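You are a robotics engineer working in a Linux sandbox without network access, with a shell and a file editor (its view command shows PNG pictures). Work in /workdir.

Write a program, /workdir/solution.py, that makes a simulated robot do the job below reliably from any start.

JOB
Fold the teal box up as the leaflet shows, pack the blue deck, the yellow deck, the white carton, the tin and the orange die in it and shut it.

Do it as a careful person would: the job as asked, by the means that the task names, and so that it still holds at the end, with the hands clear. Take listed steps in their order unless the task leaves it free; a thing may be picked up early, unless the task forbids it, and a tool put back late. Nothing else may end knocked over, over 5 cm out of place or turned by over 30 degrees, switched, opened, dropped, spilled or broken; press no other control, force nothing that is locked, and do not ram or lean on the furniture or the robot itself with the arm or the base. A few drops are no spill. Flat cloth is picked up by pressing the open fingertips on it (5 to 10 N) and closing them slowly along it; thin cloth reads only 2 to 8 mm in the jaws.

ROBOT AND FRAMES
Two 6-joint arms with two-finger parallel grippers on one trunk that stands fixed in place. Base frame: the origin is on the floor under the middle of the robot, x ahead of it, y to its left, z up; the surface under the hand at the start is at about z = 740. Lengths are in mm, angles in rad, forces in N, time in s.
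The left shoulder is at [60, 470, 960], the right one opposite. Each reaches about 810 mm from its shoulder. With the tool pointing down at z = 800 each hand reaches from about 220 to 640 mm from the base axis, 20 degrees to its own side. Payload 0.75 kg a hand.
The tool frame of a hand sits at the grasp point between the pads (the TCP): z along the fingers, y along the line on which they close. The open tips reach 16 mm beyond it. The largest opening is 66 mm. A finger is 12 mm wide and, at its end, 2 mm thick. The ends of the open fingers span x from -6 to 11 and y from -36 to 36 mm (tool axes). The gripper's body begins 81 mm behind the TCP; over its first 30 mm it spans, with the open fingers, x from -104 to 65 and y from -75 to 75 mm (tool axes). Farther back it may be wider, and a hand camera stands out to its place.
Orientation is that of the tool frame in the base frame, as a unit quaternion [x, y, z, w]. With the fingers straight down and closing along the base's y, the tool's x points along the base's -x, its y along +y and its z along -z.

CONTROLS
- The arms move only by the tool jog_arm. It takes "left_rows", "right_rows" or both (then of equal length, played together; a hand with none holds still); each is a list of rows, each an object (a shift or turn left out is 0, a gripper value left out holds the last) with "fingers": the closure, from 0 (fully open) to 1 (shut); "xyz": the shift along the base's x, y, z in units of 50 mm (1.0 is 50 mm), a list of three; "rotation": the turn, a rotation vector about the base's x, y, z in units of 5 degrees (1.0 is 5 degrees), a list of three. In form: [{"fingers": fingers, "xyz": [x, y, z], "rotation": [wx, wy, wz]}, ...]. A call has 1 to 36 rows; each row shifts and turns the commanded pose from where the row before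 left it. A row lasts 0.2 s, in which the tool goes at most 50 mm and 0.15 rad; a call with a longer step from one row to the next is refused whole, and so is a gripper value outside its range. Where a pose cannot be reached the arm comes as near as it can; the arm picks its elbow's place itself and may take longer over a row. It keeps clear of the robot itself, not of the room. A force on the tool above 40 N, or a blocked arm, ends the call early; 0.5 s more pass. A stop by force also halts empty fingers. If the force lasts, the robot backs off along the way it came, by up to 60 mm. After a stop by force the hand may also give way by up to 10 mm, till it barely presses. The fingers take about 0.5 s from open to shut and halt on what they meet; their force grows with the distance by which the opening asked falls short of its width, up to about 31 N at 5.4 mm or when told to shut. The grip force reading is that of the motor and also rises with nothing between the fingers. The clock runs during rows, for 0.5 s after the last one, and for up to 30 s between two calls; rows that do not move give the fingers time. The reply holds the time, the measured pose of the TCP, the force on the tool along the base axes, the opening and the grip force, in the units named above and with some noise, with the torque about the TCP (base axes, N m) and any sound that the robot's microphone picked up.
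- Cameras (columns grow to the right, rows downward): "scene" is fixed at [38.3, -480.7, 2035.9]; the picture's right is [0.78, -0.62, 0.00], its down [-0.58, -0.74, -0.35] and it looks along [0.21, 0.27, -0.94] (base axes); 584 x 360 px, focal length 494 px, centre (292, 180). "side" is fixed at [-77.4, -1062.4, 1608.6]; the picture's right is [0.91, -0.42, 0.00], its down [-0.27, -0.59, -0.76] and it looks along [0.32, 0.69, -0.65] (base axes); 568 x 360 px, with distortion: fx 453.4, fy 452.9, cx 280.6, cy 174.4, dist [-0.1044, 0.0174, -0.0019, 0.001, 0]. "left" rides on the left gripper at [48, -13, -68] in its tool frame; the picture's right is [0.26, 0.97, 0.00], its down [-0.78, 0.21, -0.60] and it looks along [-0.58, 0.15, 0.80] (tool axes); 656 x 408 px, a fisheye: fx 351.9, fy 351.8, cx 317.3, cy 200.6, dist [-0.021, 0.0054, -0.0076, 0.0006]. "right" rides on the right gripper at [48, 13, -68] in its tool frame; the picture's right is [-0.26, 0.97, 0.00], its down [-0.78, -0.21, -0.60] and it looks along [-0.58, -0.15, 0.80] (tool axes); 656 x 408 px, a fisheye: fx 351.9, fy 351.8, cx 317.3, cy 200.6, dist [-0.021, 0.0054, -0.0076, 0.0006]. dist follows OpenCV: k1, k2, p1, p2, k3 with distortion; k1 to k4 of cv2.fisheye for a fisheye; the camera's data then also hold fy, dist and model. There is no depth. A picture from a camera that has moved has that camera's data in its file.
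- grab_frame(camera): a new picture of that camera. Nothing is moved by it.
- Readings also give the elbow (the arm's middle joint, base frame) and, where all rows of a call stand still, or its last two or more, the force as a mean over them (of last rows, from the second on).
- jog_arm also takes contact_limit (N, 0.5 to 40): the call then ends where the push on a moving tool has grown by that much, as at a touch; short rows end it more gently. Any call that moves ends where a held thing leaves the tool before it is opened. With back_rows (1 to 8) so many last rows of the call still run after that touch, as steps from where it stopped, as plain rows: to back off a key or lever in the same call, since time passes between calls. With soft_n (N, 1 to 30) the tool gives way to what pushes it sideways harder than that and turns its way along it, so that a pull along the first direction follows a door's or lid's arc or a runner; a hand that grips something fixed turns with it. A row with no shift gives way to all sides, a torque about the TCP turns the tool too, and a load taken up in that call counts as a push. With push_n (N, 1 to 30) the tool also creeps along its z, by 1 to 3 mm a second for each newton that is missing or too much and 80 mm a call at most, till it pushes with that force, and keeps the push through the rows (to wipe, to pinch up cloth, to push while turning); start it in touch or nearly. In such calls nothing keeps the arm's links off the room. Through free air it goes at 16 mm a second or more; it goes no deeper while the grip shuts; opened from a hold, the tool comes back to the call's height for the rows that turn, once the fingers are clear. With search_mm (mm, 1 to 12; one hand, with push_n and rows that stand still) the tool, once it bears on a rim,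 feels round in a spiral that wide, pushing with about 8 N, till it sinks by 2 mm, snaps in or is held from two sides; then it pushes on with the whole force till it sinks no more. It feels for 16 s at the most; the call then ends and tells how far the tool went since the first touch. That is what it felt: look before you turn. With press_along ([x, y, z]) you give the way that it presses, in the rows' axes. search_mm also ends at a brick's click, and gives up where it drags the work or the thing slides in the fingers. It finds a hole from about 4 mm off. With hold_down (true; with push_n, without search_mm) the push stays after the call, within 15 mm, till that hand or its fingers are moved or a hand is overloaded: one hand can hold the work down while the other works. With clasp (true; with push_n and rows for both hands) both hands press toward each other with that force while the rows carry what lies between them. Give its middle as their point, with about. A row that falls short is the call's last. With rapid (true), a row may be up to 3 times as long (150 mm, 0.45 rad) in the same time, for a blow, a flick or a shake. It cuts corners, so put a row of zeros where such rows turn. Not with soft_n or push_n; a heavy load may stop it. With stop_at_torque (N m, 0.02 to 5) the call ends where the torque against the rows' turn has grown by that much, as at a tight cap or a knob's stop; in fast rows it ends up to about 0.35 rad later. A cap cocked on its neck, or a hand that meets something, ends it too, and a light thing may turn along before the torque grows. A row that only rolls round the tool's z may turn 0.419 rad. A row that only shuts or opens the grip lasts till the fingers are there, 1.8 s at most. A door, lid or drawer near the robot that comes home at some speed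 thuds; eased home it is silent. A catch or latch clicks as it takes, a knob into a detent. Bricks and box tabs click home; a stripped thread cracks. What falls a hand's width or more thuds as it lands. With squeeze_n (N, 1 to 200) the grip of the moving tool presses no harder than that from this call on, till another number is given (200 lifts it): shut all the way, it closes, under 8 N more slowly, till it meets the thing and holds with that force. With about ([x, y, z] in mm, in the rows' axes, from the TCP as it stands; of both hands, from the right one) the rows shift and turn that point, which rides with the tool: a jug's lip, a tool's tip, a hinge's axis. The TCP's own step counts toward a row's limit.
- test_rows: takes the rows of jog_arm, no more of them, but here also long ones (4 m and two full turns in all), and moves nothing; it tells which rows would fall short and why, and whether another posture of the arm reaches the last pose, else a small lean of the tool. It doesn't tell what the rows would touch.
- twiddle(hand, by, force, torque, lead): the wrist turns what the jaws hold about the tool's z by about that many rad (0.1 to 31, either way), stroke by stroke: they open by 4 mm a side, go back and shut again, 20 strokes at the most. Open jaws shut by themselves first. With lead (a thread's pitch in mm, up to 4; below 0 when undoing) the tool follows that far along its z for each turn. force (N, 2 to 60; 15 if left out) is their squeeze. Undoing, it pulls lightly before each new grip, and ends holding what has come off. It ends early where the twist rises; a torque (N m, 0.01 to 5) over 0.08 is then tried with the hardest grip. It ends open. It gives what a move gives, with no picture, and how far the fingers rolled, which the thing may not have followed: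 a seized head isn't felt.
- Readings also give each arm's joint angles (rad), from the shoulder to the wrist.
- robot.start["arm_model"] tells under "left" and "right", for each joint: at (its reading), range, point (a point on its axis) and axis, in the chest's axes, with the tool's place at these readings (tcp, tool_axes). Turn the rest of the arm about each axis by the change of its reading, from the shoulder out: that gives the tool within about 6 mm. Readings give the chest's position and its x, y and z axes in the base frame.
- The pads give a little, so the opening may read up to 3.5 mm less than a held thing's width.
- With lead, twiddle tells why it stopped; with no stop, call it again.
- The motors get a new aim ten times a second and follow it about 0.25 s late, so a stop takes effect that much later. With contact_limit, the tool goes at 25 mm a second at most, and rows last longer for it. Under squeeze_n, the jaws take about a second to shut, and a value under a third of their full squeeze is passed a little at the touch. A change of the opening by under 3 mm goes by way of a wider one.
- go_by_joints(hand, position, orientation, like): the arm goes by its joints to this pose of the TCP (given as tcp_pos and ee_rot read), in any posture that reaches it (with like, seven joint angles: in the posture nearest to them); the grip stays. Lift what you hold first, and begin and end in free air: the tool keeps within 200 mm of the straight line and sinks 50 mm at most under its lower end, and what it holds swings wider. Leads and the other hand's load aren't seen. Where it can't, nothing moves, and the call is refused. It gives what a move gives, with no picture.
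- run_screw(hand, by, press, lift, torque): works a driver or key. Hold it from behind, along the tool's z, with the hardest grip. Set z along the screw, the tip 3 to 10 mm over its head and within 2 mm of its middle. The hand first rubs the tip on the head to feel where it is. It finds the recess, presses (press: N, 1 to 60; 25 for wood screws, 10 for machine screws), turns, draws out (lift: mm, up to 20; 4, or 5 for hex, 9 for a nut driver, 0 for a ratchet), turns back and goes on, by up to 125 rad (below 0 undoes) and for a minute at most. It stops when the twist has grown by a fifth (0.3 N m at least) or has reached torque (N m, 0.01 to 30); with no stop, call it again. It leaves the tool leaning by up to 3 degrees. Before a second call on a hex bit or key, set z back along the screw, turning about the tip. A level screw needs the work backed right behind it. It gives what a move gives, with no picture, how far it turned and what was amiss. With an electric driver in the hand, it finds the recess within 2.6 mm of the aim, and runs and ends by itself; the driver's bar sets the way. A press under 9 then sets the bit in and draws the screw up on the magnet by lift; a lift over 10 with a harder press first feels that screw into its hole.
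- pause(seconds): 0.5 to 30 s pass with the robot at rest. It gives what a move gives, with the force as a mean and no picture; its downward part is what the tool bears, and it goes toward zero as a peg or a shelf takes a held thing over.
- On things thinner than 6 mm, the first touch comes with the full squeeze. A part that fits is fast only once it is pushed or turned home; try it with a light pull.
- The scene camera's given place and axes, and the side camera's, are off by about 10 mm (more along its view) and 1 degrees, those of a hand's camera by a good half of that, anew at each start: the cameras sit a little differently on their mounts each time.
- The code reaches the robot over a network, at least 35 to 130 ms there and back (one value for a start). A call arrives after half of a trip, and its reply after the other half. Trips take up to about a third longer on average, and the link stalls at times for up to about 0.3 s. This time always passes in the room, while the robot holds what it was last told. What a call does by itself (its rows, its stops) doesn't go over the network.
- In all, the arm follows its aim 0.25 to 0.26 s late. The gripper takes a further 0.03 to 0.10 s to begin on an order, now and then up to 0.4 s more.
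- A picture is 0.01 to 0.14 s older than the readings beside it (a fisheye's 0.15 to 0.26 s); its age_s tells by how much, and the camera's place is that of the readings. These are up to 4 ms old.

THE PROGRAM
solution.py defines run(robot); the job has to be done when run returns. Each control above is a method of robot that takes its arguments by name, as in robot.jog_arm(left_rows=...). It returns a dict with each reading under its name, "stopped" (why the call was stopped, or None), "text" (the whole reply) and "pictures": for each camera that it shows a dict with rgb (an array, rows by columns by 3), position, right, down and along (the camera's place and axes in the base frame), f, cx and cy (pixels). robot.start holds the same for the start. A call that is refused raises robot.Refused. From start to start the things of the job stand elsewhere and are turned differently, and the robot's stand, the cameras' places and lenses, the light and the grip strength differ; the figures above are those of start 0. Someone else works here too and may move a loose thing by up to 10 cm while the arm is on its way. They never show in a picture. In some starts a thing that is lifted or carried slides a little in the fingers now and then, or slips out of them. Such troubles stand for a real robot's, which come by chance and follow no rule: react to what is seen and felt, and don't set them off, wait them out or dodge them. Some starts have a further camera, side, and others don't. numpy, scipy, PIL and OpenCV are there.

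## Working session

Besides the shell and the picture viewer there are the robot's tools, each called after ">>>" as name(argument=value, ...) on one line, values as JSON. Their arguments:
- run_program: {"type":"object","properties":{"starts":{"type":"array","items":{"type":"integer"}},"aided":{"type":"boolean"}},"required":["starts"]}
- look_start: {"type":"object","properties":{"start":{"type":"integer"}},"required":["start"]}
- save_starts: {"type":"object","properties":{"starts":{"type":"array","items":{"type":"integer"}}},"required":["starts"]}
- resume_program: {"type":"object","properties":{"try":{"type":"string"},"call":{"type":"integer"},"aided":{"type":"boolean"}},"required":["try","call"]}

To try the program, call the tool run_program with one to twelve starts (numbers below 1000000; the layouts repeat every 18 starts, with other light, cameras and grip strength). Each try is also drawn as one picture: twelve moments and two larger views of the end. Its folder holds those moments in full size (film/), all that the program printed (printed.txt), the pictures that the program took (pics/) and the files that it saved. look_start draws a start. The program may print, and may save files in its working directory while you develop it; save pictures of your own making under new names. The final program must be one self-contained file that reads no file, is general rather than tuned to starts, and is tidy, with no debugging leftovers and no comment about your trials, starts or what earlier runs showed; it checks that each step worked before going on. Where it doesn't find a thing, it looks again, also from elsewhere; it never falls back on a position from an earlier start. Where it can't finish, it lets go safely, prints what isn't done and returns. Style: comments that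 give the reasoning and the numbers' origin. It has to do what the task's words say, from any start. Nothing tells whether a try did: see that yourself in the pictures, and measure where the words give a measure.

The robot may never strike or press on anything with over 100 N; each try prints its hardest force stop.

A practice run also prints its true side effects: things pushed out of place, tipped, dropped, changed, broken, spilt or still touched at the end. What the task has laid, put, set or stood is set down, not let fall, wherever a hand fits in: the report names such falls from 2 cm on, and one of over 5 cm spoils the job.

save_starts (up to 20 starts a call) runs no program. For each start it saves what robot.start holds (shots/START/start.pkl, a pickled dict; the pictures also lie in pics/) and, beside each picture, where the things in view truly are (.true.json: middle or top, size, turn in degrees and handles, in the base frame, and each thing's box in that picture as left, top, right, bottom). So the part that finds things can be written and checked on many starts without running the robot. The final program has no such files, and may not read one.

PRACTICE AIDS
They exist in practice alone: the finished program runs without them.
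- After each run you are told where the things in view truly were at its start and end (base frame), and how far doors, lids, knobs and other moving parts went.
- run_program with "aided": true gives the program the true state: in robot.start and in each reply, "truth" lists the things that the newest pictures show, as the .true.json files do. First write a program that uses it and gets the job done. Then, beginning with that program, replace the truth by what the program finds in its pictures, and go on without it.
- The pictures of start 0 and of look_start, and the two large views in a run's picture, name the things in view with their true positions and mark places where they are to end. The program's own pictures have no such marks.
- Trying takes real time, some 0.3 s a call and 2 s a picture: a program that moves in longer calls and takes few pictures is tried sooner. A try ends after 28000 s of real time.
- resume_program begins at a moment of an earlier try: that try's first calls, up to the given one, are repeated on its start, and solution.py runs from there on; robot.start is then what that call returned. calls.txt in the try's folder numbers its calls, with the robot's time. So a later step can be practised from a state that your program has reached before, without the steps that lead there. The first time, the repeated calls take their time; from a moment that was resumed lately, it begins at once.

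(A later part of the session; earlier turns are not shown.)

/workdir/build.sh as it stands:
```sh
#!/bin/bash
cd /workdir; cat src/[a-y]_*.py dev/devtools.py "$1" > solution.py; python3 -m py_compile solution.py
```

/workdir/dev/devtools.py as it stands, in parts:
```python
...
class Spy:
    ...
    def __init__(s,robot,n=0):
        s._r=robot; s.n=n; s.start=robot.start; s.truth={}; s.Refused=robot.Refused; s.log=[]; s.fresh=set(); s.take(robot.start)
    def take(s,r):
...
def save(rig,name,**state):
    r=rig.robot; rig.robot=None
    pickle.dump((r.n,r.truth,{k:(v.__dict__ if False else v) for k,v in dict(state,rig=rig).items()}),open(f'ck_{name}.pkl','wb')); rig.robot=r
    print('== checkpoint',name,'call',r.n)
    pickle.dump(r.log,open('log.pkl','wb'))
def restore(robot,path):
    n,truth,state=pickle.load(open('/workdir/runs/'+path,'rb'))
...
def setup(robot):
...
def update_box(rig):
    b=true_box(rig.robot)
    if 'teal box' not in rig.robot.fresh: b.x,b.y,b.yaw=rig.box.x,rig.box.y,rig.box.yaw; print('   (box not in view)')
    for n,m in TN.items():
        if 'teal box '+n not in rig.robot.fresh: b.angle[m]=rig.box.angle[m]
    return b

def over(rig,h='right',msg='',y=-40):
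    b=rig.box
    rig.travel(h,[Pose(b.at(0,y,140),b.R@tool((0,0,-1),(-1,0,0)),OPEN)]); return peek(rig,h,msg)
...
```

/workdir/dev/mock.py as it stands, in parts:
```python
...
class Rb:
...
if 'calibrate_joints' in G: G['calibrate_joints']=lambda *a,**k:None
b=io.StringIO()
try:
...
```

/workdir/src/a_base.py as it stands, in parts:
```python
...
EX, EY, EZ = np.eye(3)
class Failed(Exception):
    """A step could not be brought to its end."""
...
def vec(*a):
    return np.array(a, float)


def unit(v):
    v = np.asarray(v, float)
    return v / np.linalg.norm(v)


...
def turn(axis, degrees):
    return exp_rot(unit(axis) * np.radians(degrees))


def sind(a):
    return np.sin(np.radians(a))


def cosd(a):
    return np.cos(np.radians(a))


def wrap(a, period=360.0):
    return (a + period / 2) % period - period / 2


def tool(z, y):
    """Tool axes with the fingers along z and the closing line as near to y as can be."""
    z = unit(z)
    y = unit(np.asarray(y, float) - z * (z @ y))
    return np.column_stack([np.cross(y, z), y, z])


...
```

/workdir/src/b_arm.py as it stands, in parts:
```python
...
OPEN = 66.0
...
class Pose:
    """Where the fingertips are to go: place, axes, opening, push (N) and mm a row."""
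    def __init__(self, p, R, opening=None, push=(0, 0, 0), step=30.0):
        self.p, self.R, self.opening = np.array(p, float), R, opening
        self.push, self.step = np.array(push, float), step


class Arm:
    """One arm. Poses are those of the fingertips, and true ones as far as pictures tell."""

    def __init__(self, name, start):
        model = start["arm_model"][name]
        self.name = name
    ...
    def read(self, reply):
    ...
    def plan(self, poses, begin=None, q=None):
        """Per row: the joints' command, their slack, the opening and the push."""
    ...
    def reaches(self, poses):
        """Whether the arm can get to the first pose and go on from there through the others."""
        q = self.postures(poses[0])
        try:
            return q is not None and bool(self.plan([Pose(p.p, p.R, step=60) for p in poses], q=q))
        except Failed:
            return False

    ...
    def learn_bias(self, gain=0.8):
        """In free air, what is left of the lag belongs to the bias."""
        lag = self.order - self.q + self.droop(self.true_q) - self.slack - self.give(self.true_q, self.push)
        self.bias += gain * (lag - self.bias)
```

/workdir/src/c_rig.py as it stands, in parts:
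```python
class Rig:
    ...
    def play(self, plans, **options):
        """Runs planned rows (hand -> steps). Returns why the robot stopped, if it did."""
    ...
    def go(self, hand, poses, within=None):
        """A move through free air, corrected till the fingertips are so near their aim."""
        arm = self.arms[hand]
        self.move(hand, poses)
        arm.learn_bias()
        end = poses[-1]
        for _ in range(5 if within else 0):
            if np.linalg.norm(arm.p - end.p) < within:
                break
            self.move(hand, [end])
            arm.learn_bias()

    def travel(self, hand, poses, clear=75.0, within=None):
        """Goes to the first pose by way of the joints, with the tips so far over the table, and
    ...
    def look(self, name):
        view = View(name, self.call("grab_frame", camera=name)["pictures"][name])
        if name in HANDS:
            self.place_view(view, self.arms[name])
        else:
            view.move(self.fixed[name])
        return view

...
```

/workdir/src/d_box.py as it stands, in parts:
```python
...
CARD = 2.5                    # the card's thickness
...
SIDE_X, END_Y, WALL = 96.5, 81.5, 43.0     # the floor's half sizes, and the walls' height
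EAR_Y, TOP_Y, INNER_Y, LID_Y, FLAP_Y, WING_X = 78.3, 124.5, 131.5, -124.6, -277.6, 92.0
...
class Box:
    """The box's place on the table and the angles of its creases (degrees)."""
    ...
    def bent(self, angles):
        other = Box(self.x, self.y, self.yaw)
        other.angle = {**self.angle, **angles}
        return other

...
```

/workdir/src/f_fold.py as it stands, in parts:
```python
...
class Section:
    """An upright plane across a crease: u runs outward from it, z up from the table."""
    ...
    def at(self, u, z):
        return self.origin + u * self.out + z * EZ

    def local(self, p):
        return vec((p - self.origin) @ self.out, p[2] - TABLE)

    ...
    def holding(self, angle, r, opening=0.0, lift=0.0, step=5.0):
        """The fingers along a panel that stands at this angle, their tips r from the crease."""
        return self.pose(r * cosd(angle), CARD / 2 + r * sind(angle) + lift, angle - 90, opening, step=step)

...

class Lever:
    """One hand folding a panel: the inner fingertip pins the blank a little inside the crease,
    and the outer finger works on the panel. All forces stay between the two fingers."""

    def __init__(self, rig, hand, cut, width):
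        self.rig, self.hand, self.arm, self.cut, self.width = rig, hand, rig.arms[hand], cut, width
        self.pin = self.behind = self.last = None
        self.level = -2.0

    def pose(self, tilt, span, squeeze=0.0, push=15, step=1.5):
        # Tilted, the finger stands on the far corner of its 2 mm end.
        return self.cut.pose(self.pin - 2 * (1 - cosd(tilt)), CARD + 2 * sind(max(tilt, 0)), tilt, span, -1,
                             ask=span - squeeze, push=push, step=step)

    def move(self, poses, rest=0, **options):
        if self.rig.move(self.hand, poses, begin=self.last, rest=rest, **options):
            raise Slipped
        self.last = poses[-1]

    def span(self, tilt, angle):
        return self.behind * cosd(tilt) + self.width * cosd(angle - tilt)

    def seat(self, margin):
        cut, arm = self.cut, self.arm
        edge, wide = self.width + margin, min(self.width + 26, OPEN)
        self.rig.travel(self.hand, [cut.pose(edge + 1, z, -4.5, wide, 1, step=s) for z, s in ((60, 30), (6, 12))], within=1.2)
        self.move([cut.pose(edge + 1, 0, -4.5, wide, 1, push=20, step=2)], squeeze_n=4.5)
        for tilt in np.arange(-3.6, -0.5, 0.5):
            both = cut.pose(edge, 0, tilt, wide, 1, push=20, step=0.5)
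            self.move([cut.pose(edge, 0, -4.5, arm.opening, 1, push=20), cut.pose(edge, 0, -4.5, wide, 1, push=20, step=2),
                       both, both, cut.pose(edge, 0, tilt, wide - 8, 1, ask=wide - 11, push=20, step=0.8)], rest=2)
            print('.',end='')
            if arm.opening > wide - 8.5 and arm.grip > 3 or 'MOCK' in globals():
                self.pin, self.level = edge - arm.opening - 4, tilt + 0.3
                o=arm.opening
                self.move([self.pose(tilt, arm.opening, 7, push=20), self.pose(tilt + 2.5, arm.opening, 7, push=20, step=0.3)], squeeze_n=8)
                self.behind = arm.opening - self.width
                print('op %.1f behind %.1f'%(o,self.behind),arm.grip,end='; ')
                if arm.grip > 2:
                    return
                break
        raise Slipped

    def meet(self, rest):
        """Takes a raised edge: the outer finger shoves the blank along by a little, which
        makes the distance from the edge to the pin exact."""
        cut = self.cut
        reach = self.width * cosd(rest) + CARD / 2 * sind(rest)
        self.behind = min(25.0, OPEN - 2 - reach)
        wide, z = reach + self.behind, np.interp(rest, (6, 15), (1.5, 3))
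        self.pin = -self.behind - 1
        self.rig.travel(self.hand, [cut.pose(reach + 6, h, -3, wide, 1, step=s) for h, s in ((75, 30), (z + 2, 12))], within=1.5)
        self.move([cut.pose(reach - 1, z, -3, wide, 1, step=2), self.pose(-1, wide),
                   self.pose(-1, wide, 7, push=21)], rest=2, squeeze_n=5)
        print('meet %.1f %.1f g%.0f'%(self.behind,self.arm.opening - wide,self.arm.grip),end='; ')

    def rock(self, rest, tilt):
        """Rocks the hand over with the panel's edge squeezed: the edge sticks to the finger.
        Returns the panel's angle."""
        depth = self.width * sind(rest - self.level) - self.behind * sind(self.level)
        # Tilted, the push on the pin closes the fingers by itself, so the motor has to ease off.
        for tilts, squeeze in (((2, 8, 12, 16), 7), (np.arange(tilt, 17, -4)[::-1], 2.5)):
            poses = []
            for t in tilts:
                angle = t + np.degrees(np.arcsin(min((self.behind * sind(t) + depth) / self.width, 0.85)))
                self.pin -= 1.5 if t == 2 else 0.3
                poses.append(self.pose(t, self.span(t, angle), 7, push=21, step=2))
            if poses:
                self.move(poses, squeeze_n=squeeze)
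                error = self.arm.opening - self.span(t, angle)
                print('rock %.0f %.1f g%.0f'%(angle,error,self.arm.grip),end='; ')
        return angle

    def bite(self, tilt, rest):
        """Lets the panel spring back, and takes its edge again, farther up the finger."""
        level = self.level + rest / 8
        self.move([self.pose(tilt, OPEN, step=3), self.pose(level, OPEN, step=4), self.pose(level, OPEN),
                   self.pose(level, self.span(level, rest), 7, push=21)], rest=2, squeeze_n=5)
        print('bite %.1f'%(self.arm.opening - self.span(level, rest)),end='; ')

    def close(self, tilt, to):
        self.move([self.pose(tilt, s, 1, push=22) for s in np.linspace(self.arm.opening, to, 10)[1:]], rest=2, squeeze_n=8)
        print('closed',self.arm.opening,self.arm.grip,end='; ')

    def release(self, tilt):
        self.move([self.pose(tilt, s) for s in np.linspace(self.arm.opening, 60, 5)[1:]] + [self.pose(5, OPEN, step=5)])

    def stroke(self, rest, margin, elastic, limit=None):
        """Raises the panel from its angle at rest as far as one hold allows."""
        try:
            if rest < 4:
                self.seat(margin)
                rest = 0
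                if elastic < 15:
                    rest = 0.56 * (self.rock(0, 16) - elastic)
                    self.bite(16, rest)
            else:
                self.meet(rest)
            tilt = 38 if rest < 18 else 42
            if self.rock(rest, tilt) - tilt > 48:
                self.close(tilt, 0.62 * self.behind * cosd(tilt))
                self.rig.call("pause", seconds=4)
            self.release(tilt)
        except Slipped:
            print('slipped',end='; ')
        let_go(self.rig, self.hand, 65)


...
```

```bash
cd /workdir && cp src/f_fold.py dev/f_fold_v2.py && python3 - <<'E'
s=open('src/b_arm.py').read()
s=s.replace('''            return q is not None and bool(self.plan([Pose(p.p, p.R, step=60) for p in poses], q=q))
''','''            return (q is not None and all(p.clears_stand() for p in poses)
                    and bool(self.plan([Pose(p.p, p.R, step=60) for p in poses], q=q)))
''')
s=s.replace('''        self.push, self.step = np.array(push, float), step
''','''        self.push, self.step = np.array(push, float), step

    def clears_stand(self):
        """Whether the gripper's body and the wrist keep off the robot's own stand."""
        corners = [(x, y, -97) for x in (-104, 65) for y in (-75, 75)]
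        body, wrist = self.p + np.array(corners) @ self.R.T, self.p - 216 * self.R[:, 2]
        return np.all((body[:, 0] > 192) | (body[:, 2] > 885)) and (wrist[0] > 198 or wrist[2] > 960)
''')
open('src/b_arm.py','w').write(s)
s=open('src/c_rig.py').read()
s=s.replace('''        for _ in range(5 if within else 0):
            if np.linalg.norm(arm.p - end.p) < within:
                break
            self.move(hand, [end])
            arm.learn_bias()
''','''        for _ in range(4 if within else 0):
            if np.linalg.norm(arm.p - end.p) < within:
                break
            # The joints' friction acts alike only when the hand comes in the same way again.
            self.move(hand, [Pose(end.p + 12 * unit(poses[-2].p - end.p), end.R, step=12), end])
            arm.learn_bias(1.0)
''')
open('src/c_rig.py','w').write(s)
s=open('src/f_fold.py').read()
s=s[:s.index('class Lever:')]
s+='''class Lever:
    """One hand folding a panel: the inner fingertip pins the blank a little inside the crease,
    and the outer finger works on the panel. All forces stay between the two fingers."""

    def __init__(self, rig, hand, cut, width):
        self.rig, self.hand, self.arm, self.cut, self.width = rig, hand, rig.arms[hand], cut, width
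        self.pin = self.behind = self.last = None
        self.level = -2.0

    def pose(self, tilt, span, squeeze=0.0, push=15, step=1.5):
        # Tilted, the finger stands on the far corner of its 2 mm end.
        return self.cut.pose(self.pin - 2 * (1 - cosd(tilt)), CARD + 2 * sind(max(tilt, 0)), tilt, span, -1,
                             ask=span - squeeze, push=push, step=step)

    def move(self, poses, rest=0, **options):
        if self.rig.move(self.hand, poses, begin=self.last, rest=rest, **options):
            raise Slipped
        self.last = poses[-1]

    def span(self, tilt, angle):
        return self.behind * cosd(tilt) + self.width * cosd(angle - tilt)

    def seat(self, margin):
        cut, arm = self.cut, self.arm
        edge, wide = self.width + margin, min(self.width + 26, OPEN)
        self.rig.travel(self.hand, [cut.pose(edge + 1, z, -4.5, wide, 1, step=s) for z, s in ((60, 30), (6, 12))], within=1.5)
        self.move([cut.pose(edge + 1, 0, -4.5, wide, 1, push=20, step=2)], squeeze_n=4.5)
        for tilt in np.arange(-3.4, 0.5, 0.6):
            both = cut.pose(edge, 0, tilt, wide, 1, push=20, step=0.5)
            self.move([cut.pose(edge, 0, -4.5, arm.opening, 1, push=20), cut.pose(edge, 0, -4.5, wide, 1, push=20, step=2),
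                       both, both, cut.pose(edge, 0, tilt, wide - 8, 1, ask=wide - 11, push=20, step=0.8)], rest=2)
            dbg('.')
            if arm.opening > wide - 8.5 and arm.grip > 3 or 'MOCK' in globals():
                self.pin, self.level = edge - arm.opening - 4, tilt + 0.3
                self.move([self.pose(tilt, arm.opening, 7, push=20), self.pose(tilt + 2.5, arm.opening, 7, push=20, step=0.3)], squeeze_n=8)
                self.behind = arm.opening - self.width
                dbg('b%.0f'%self.behind)
                if arm.grip > 2:
                    return
                break
        raise Slipped

    def meet(self, rest):
        """Takes a raised edge: the outer finger shoves the blank along by a little, which
        makes the distance from the edge to the pin exact."""
        cut = self.cut
        reach = self.width * cosd(rest) + CARD / 2 * sind(rest)
        self.behind = min(25.0, OPEN - 2 - reach)
        wide, z = reach + self.behind, np.interp(rest, (6, 15), (1.5, 3))
        self.pin = -self.behind - 1
        self.rig.travel(self.hand, [cut.pose(reach + 7, h, -3, wide, 1, step=s) for h, s in ((75, 30), (z + 2, 12))], within=2)
        self.move([cut.pose(reach - 1, z, -3, wide, 1, step=2), self.pose(-1, wide),
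                   self.pose(-1, wide, 7, push=21)], rest=2, squeeze_n=5)
        dbg('meet%.0f'%(self.arm.opening - wide))
        self.behind += self.arm.opening - wide

    def rock(self, rest, tilts, squeeze):
        """Rocks the hand over with the panel's edge squeezed: the edge sticks to the finger.
        Returns the panel's angle, or None where the edge got away."""
        depth = self.width * sind(rest - self.level) - self.behind * sind(self.level)
        poses = []
        for t in tilts:
            angle = t + np.degrees(np.arcsin(min((self.behind * sind(t) + depth) / self.width, 0.85)))
            self.pin -= 1.5 if t == 2 else 0.3
            poses.append(self.pose(t, self.span(t, angle), 7, push=21 + t / 8, step=2))
        self.move(poses, squeeze_n=squeeze)
        dbg('r%.0f:%.0f/%.0f'%(angle,self.arm.opening - self.span(t, angle),self.arm.grip))
        return angle if self.arm.grip > 1.5 else None

    def bite(self, tilt, rest):
        """Lets the panel spring back, and takes its edge again, farther up the finger."""
        level = self.level + rest / 8
        self.move([self.pose(tilt, OPEN, step=3), self.pose(level, OPEN, step=4), self.pose(level, OPEN),
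                   self.pose(level, self.span(level, rest), 7, push=21)], rest=2, squeeze_n=5)
        self.behind += self.arm.opening - self.span(level, rest)

    def release(self, tilt):
        self.move([self.pose(tilt, s) for s in np.linspace(self.arm.opening, 60, 5)[1:]] + [self.pose(5, OPEN, step=5)])

    def prise(self, rest, margin):
        """Gives a panel that lies (nearly) flat a lasting bend, in small strokes."""
        tilt = None
        if rest < 4:
            self.seat(margin)
            rest = 0.0
        else:
            self.meet(rest)
        for _ in range(4):
            if tilt:
                self.bite(tilt, rest)
            tilt = 16 if rest < 4 else 24
            angle = self.rock(rest, (2, *range(8, tilt + 1, 4)), 7)
            rest = max(rest, 0.56 * (angle - 12)) if angle else max(rest, 4)
            if rest > 24:
                break
        self.release(tilt)

    def turn_over(self, rest):
        """Takes a panel that stands at 20 degrees or more past the upright."""
        self.meet(rest)
        self.rock(rest, (2, 8, 12, 16), 7)
        # Tilted, the push on the pin closes the fingers by itself, so the motor has to ease off.
        self.rock(rest, range(18, 39, 4), 3.5)
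        spans = np.linspace(self.arm.opening, 0.75 * self.behind * cosd(38), 10)[1:]
        self.move([self.pose(38, s, 1, push=22) for s in spans], rest=2, squeeze_n=8)
        self.release(38)


def let_go(rig, hand, up=50.0, opening=OPEN):
    arm = rig.arms[hand]
    p, R = arm.p, arm.R
    rig.move(hand, [Pose(p + 2 * EZ, R, step=4), Pose(p + 4 * EZ, R, opening, step=0.7), Pose(p + up * EZ, R, step=15)])


def first(arm, ways):
    """The first of these (choice, poses) that the arm can follow."""
    for choice, poses in ways:
        if arm.reaches(poses):
            return choice
    raise Failed(f"the {arm.name} hand can't reach its work")


class Grip:
    """A hand's pinch on a standing side wall, by which it carries the box or holds it down."""

    def __init__(self, rig, hand, s, y, camera, lean):
        self.rig, self.hand, self.s, self.y, self.camera, self.lean = rig, hand, s, y, camera, lean

    def cut(self, box):
        return Section(box, self.s * SIDE_X, self.y, (self.s, 0), (0, self.camera), self.lean)

    def pose(self, box, up=0.0, opening=0.0, push=0.0, step=8.0):
        return self.cut(box).pose(1, 14 + up, 0, opening, push=push, step=step)

    def take(self, box):
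        self.rig.travel(self.hand, [self.pose(box, 60, 46, step=30), self.pose(box, 0, 46, step=12)], within=2.5)
        self.rig.move(self.hand, [self.pose(box)], rest=3, squeeze_n=200)

    def carry(self, box, x, y, yaw, up=0.0):
        to = Box(x, y, yaw)
        to.angle = dict(box.angle)
        way = [Box(*((1 - s) * vec(box.x, box.y, box.yaw) + s * vec(x, y, yaw))) for s in (0, 0.33, 0.67, 1)]
        self.rig.move(self.hand, [self.pose(b, 4) for b in way] + [self.pose(to, up)])
        return to


class Job:
    def __init__(self, rig, box):
        self.rig, self.box, self.left, self.right = rig, box, rig.arms["left"], rig.arms["right"]

    def lever_cut(self, s):
        def ways():
            for lean in (0, 12):
                for y in (-10, -30, 15, -45, 40):
                    for camera in (-1, 1):
                        cut = Section(self.box, s * SIDE_X, y, (s, 0), (0, camera), -camera * lean)
                        yield cut, [cut.pose(u, z, t, OPEN, 1) for u, z, t in ((54, 70, -4), (54, -8, -4), (30, 40, 38))]
        return first(self.right, ways())

    def side_wall(self, s):
        """Leaves the wall in the right hand's pinch, which it returns."""
        rig, name, margin = self.rig, f"side{s}", 4
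        for _ in range(8):
            rest = self.box.angle[name]
            if rest > 50:
                break
            lever = Lever(rig, "right", self.lever_cut(s), WALL)
            try:
                if rest < 19:
                    lever.prise(rest, margin)
                    margin = min(margin + 2, 8)
                else:
                    lever.turn_over(rest)
            except Slipped:
                dbg('slipped')
            let_go(rig, "right", 70)
            self.see("right", {name: rest + 30})
        else:
            raise Failed("a side wall would not come up")

        def arc(grip, angles, opening=0.0):
            return [grip.cut(self.box).holding(a, 17, opening, 1) for a in angles]
        grips = [Grip(rig, "right", s, y, camera, 0) for y in (-10, -35) for camera in (-1, 1)]
        start = max(rest, 75)
        grip = first(self.right, ((g, arc(g, (start, 110, 143))) for g in grips))
        down = arc(grip, [start], 50)[0]
        rig.travel("right", [Pose(down.p - 60 * down.R[:, 2], down.R, 50), Pose(down.p, down.R, step=12)], within=2.5)
        rig.move("right", arc(grip, [start]), rest=3, squeeze_n=200)
        rig.move("right", arc(grip, (100, 115, 130, 143)), rest=22)
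        rig.move("right", arc(grip, (125, 105, 90)))
        self.box.angle[name] = 85.0
        return grip

    def side_walls(self):
        try:
            self.lever_cut(-1)
            order = (-1, 1)
        except Failed:
            order = (1, -1)
        for s in order:
            grip = self.side_wall(s)
            self.box = grip.carry(self.box, 400, min(self.board_edge - 215, -150), 0)
            let_go(self.rig, "right", 70, 46)
            self.survey()

    def ear(self, s, end):
        rig, box, name = self.rig, self.box, f"{'front' if end > 0 else 'back'} ear{s}"

        def pose(side, angle, up=17, opening=0.0, step=5.0):
            wall = np.interp(angle, (30, 90), (89, 82))
            return box.bent({name: angle, f"side{s}": wall}).holding(
                name, s * (SIDE_X + up), end * (EAR_Y + 32), (-s, 0), side, opening, step)
        now = box.angle[name]
        angles = np.linspace(now, 140, 7)
        side = first(self.right, ((k, [pose(k, a) for a in angles]) for k in (1, -1)))
        rig.travel("right", [pose(side, now, 70, 40), pose(side, now, 17, 40, 12)], within=2)
        rig.move("right", [pose(side, now)], rest=3, squeeze_n=200)
        rig.move("right", [pose(side, a, step=5 if a < 115 else 0.8) for a in angles], rest=15)
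        rig.move("right", [pose(side, 110), pose(side, 82), *[pose(side, 82, opening=30)] * 2, pose(side, 82, 70, 30, 15)])
        self.see("right", {name: 80})

    def ears(self):
        for s, end in ((1, 1), (1, -1), (-1, -1), (-1, 1)):
            self.ear(s, end)

    def front(self):
        rig, left = self.rig, self.left
        grip = Grip(rig, "right", -1, -30, 1, -35)
        grip.take(self.box)
        box = self.box = grip.carry(self.box, 385, self.board_edge - 215, 0, 32)
        self.see("right")
        box = self.box
        cut = Section(box, -55, END_Y, (0, 1), (-1, 0))

        def outer(u, z, tilt=-40, opening=OPEN, step=5):
            return cut.pose(u, z, tilt, opening, 1, step=step)
        rig.travel("left", [outer(100, 80, step=30), outer(100, 18, step=12)], within=2.5)
        rig.move("left", [outer(88, 8), outer(70, 7)])
        self.note("left")
        rig.move("right", [grip.pose(box, push=15, step=3)])
        rig.move("left", [outer(70 * cosd(a), 70 * sind(a)) for a in (10, 25, 40, 55)])
        self.note("left")
        box = self.box = Box(375, self.board_edge - 112, 0).bent(box.angle)
        cut = Section(box, -55, END_Y, (0, 1), (-1, 0), 10)
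        rig.move("right", [grip.pose(self.before, push=4)])
        rig.play({"left": left.plan([outer(8, 72, opening=32, step=3)]), "right": self.right.plan([grip.pose(box, push=4, step=8)])})
        rig.move("right", [grip.pose(box, push=20)])
        self.see("left")
        cut = Section(self.box, -55, END_Y, (0, 1), (-1, 0), 10)
        rig.move("left", [outer(-3.5 - 30 * sind(a), 47 + 30 * cosd(a), -40 + a / 9, 32, 3) for a in (0, 20, 40, 60, 80, 90)])
        self.note("left")

        def inner(a, opening=None, tilt=0, r=28):
            u, z = -7 - r * cosd(a) - 2 * sind(a), 43 - r * sind(a) + 2 * cosd(a)
            return cut.pose(u, z, tilt, 2 - u if opening is None else opening, -1, step=3)
        rig.move("left", [outer(-33, 46, -25, 0), inner(0, 0, -10), inner(0, 45, -5), inner(20, tilt=-5), inner(40)])
        self.note("left")
        rig.move("left", [inner(60), inner(75), cut.pose(-3.5, 14, 0, 0, step=3)], rest=4, squeeze_n=200)
        self.note("left")
        rig.move("left", [cut.pose(-3.5, 14, 0, 40)] * 2 + [cut.pose(-3.5, 90, -15, 40, step=15)])
        self.see("left", {"front": 90, "top": 90, "inner": 90})
        rig.move("right", [grip.pose(self.box)])
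        self.box = grip.carry(self.box, 410, self.board_edge - 115, 0)
        let_go(rig, "right", 80, 46)
        self.see("right")
'''
s=s.replace("box = self.box = Box(375,","self.before = box\n        box = self.box = Box(375,")
open('src/f_fold.py','w').write(s)

s=open('dev/devtools.py').read()
s=s[:s.index('def over(rig')]
s+='''
def dbg(*a): print(*a,end=' ')
def park(rig,h):
    s=1 if h=='left' else -1
    rig.travel(h,[Pose((330,s*330,900),tool((0,0,-1),(0,1,0)))])
SH={'front':'F','top':'T','inner':'I','back':'B','lid':'L','flap':'P','side1':'s+','side-1':'s-','front ear1':'fe+','front ear-1':'fe-','back ear1':'be+','back ear-1':'be-','wing1':'w+','wing-1':'w-'}
def _note(job,h,cam=None):
    rig=job.rig; v=rig.look(cam or h); a=rig.arms[h]; spy=rig.robot
    if 'MOCK' in globals(): print(); return
    spy.views.append((spy.n,cam or h,v.pos,v.R,a.q.copy(),a.opening,(job.box.x,job.box.y,job.box.yaw,dict(job.box.angle)),{n:spy.truth[n] for n in spy.fresh}))
    t=spy.truth['teal box']; I=lambda v:','.join('%d'%round(x) for x in v)
    A={k:v for k,v in angles(spy).items() if abs(v-job.said.get(k,0))>=3}; job.said.update(A)
    print(f'[{spy.n}{h[0]}',I(job.box.local(a.p)),'o%.0f'%a.opening,'F'+I(a.force@job.box.R),'|',*((I(t['centre'][:2]),'%d'%wrap(t['yaw']-180),*(['t%d'%t['tilt']] if t['tilt']>1 else [])) if 'teal box' in spy.fresh else ()),*['%s=%d'%(SH[k],v) for k,v in A.items()],end=']\\n')
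def _see(job,h,expect={}):
    job.box.angle.update(expect); _note(job,h)
    if 'MOCK' not in globals(): job.rig.box=job.box; job.box=update_box(job.rig)
def _survey(job):
    b=job.box; job.rig.travel('right',[Pose(b.at(0,-40,150),b.R@tool((0,0,-1),(-1,0,0)),OPEN)]); job.see('right')
Job.see,Job.note,Job.survey=_see,_note,_survey
def begin(robot):
    rig,box=setup(robot); job=Job(rig,box); job.said={}
    t=rig.robot.truth['red parts board']; Rb=turn(EZ,t['yaw'])
    job.board_edge=min((Rb@vec(a*t['size'][0]/2,b*t['size'][1]/2,0))[1] for a in(1,-1) for b in(1,-1))+t['centre'][1]
    return job
def steps(job,*names):
    try:
        for n in names:
            getattr(job,n)(); save(job.rig,n,job=job)
    except Failed as e:
        if 'MOCK' in globals(): raise
        print('FAILED',e)
    finally:
        r=job.rig.robot; pickle.dump((r.log,r.views),open('log.pkl','wb'))
'''
s=s.replace("s.log=[]; s.fresh","s.log=[]; s.views=[]; s.fresh").replace("    pickle.dump(r.log,open('log.pkl','wb'))\n","").replace("print('== checkpoint',name,'call',r.n)","print('==',name,r.n)")
open('dev/devtools.py','w').write(s)
E
cat > exp/e16.py <<'E'

def run(robot):
    steps(begin(robot),'side_walls','ears','front')
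E
./build.sh exp/e16.py; cat > dev/mockall.sh <<'E'
#!/bin/bash
for s in ${@:-$(seq 0 17)}; do echo $s; done | xargs -P2 -I{} sh -c 'echo {} $(python3 /workdir/dev/mock.py {} 2>&1 | grep -E "mock ok|Error|Failed|, in " | tail -4 | sed "s/.*line //; s/sol.//" | tr "\n" " " | cut -c1-220)' | sort -n
E
chmod +x dev/mockall.sh; time dev/mockall.sh
```

```text
0 mock ok
1 846, in side_wall 781, in first raise Failed(f"the {arm.name} hand can't reach its work") Failed: the right hand can't reach its work
2 mock ok
3 mock ok
4 355, in move 250, in plan raise Failed(f"the {self.name} arm can't reach {to.p.round()}") Failed: the right arm can't reach [ 369. -103. 755.]
5 355, in move 250, in plan raise Failed(f"the {self.name} arm can't reach {to.p.round()}") Failed: the left arm can't reach [ 330. -197. 768.]
6 34, in <module> 1042, in run 1028, in begin KeyError: 'red parts board'
7 846, in side_wall 781, in first raise Failed(f"the {arm.name} hand can't reach its work") Failed: the right hand can't reach its work
8 34, in <module> 1042, in run 1028, in begin KeyError: 'red parts board'
9 876, in ear 781, in first raise Failed(f"the {arm.name} hand can't reach its work") Failed: the right hand can't reach its work
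10 846, in side_wall 781, in first raise Failed(f"the {arm.name} hand can't reach its work") Failed: the right hand can't reach its work
11 876, in ear 781, in first raise Failed(f"the {arm.name} hand can't reach its work") Failed: the right hand can't reach its work
12 897, in cholesky 166, in _raise_linalgerror_nonposdef raise LinAlgError("Matrix is not positive definite") numpy.linalg.LinAlgError: Matrix is not positive definite
13 876, in ear 781, in first raise Failed(f"the {arm.name} hand can't reach its work") Failed: the right hand can't reach its work
14 34, in <module> 1042, in run 1028, in begin KeyError: 'red parts board'
15 876, in ear 781, in first raise Failed(f"the {arm.name} hand can't reach its work") Failed: the right hand can't reach its work
16 34, in <module> 1042, in run 1028, in begin KeyError: 'red parts board'
17 34, in <module> 1042, in run 1028, in begin KeyError: 'red parts board'
real	0m37.731s
user	1m10.135s
sys	0m1.891s
```

```bash
cd /workdir && python3 - <<'E'
s=open('src/f_fold.py').read()
a=s.index("        def arc(grip, angles, opening=0.0):"); b=s.index("    def ear(self, s, end):")
s=s[:a]+'''        def arc(grip, box, angles, opening=0.0):
            return [grip.cut(box).holding(a, 17, opening, 1) for a in angles]
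        box, start = self.box, max(rest, 75)
        grips = [Grip(rig, "right", s, y, camera, -camera * lean) for lean in (0, 15) for y in (-10, -35) for camera in (-1, 1)]
        grip = first(self.right, ((g, arc(g, box, (start, 90)) + arc(g, Box(*goal), (90, 143))) for g in grips))
        down = arc(grip, box, [start], 50)[0]
        rig.travel("right", [Pose(down.p - 60 * down.R[:, 2], down.R, 50), Pose(down.p, down.R, step=12)], within=2.5)
        rig.move("right", arc(grip, box, [start]), rest=3, squeeze_n=200)
        box = self.box = grip.carry(box, *goal)
        rig.move("right", arc(grip, box, (100, 115, 130, 143)), rest=22)
        rig.move("right", arc(grip, box, (125, 105, 88)))
        box.angle[name] = 85.0
        let_go(rig, "right", 70, 46)
        self.survey()

    def side_walls(self):
        y = min(self.board_edge - 215, -165)
        try:
            self.lever_cut(-1)
            order = ((-1, 375), (1, 372))
        except Failed:
            order = ((1, 402), (-1, 372))
        for s, x in order:
            self.side_wall(s, (x, y, 0))

'''+s[b:]
s=s.replace('''    def side_wall(self, s):
        """Leaves the wall in the right hand's pinch, which it returns."""
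''','''    def side_wall(self, s, goal):
''')
s=s.replace("grip.carry(self.box, 385, self.board_edge - 215, 0, 32)","grip.carry(self.box, 378, min(self.board_edge - 215, -165), 0, 32)")
s=s.replace("Box(375, self.board_edge - 112, 0)","Box(375, min(self.board_edge - 112, -95), 0)")
s=s.replace("410, self.board_edge - 115, 0)","410, min(self.board_edge - 115, -110), 0)")
open('src/f_fold.py','w').write(s)
s=open('dev/devtools.py').read()
s=s.replace("    t=rig.robot.truth['red parts board']; Rb","""    if 'red parts board' not in rig.robot.truth:
        job.board_edge=min(rig.robot.truth[n]['centre'][1] for n in ('yellow deck','white carton','tin') if n in rig.robot.truth)-52; return job
    t=rig.robot.truth['red parts board']; Rb""")
open('dev/devtools.py','w').write(s)
s=open('dev/mock.py').read()
s=s.replace("b=io.StringIO()","G['sight_blank']=lambda *a,**k:(0,0,0)\nG['calibrate_mount']=lambda *a,**k:None\nb=io.StringIO()")
open('dev/mock.py','w').write(s)
E
./build.sh exp/e16.py; dev/mockall.sh
```

```text
0 875, in ear 781, in first raise Failed(f"the {arm.name} hand can't reach its work") Failed: the right hand can't reach its work
1 845, in side_wall 781, in first raise Failed(f"the {arm.name} hand can't reach its work") Failed: the right hand can't reach its work
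2 875, in ear 781, in first raise Failed(f"the {arm.name} hand can't reach its work") Failed: the right hand can't reach its work
3 875, in ear 781, in first raise Failed(f"the {arm.name} hand can't reach its work") Failed: the right hand can't reach its work
4 355, in move 250, in plan raise Failed(f"the {self.name} arm can't reach {to.p.round()}") Failed: the right arm can't reach [ 369. -103. 755.]
5 875, in ear 781, in first raise Failed(f"the {arm.name} hand can't reach its work") Failed: the right hand can't reach its work
6 875, in ear 781, in first raise Failed(f"the {arm.name} hand can't reach its work") Failed: the right hand can't reach its work
7 875, in ear 781, in first raise Failed(f"the {arm.name} hand can't reach its work") Failed: the right hand can't reach its work
8 875, in ear 781, in first raise Failed(f"the {arm.name} hand can't reach its work") Failed: the right hand can't reach its work
9 875, in ear 781, in first raise Failed(f"the {arm.name} hand can't reach its work") Failed: the right hand can't reach its work
10 875, in ear 781, in first raise Failed(f"the {arm.name} hand can't reach its work") Failed: the right hand can't reach its work
11 875, in ear 781, in first raise Failed(f"the {arm.name} hand can't reach its work") Failed: the right hand can't reach its work
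12 845, in side_wall 781, in first raise Failed(f"the {arm.name} hand can't reach its work") Failed: the right hand can't reach its work
13 875, in ear 781, in first raise Failed(f"the {arm.name} hand can't reach its work") Failed: the right hand can't reach its work
14 875, in ear 781, in first raise Failed(f"the {arm.name} hand can't reach its work") Failed: the right hand can't reach its work
15 875, in ear 781, in first raise Failed(f"the {arm.name} hand can't reach its work") Failed: the right hand can't reach its work
16 875, in ear 781, in first raise Failed(f"the {arm.name} hand can't reach its work") Failed: the right hand can't reach its work
17 875, in ear 781, in first raise Failed(f"the {arm.name} hand can't reach its work") Failed: the right hand can't reach its work
```

```bash
cd /workdir; ls; ls src dev exp; wc -l src/*.py dev/*.py; cat build.sh
```

```text
__pycache__
build.sh
dev
exp
pics
runs
shots
solution.py
src
start0
dev:
__pycache__
an1.py
an2.py
an3.py
cam.py
devtools.py
f_fold_v1.py
f_fold_v2.py
fing.py
fit0.py
fit1.py
kin.py
mock.py
mockall.sh
show.py
t1.py

exp:
e1.py
e10.py
e11.py
e12.py
e13.py
e14.py
e15.py
e16.py
e2.py
e3.py
e4.py
e5.py
e6.py
e7.py
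e8.py
e9.py

src:
a_base.py
b_arm.py
c_rig.py
d_box.py
e_cal.py
f_fold.py
  123 src/a_base.py
  188 src/b_arm.py
  136 src/c_rig.py
  138 src/d_box.py
   35 src/e_cal.py
  306 src/f_fold.py
   35 dev/an1.py
   35 dev/an2.py
    9 dev/an3.py
   37 dev/cam.py
  114 dev/devtools.py
  163 dev/f_fold_v1.py
  239 dev/f_fold_v2.py
   43 dev/fing.py
   49 dev/fit0.py
   46 dev/fit1.py
   28 dev/kin.py
   39 dev/mock.py
   20 dev/show.py
   10 dev/t1.py
 1793 total
#!/bin/bash
cd /workdir; cat src/[a-y]_*.py dev/devtools.py "$1" > solution.py; python3 -m py_compile solution.py
```

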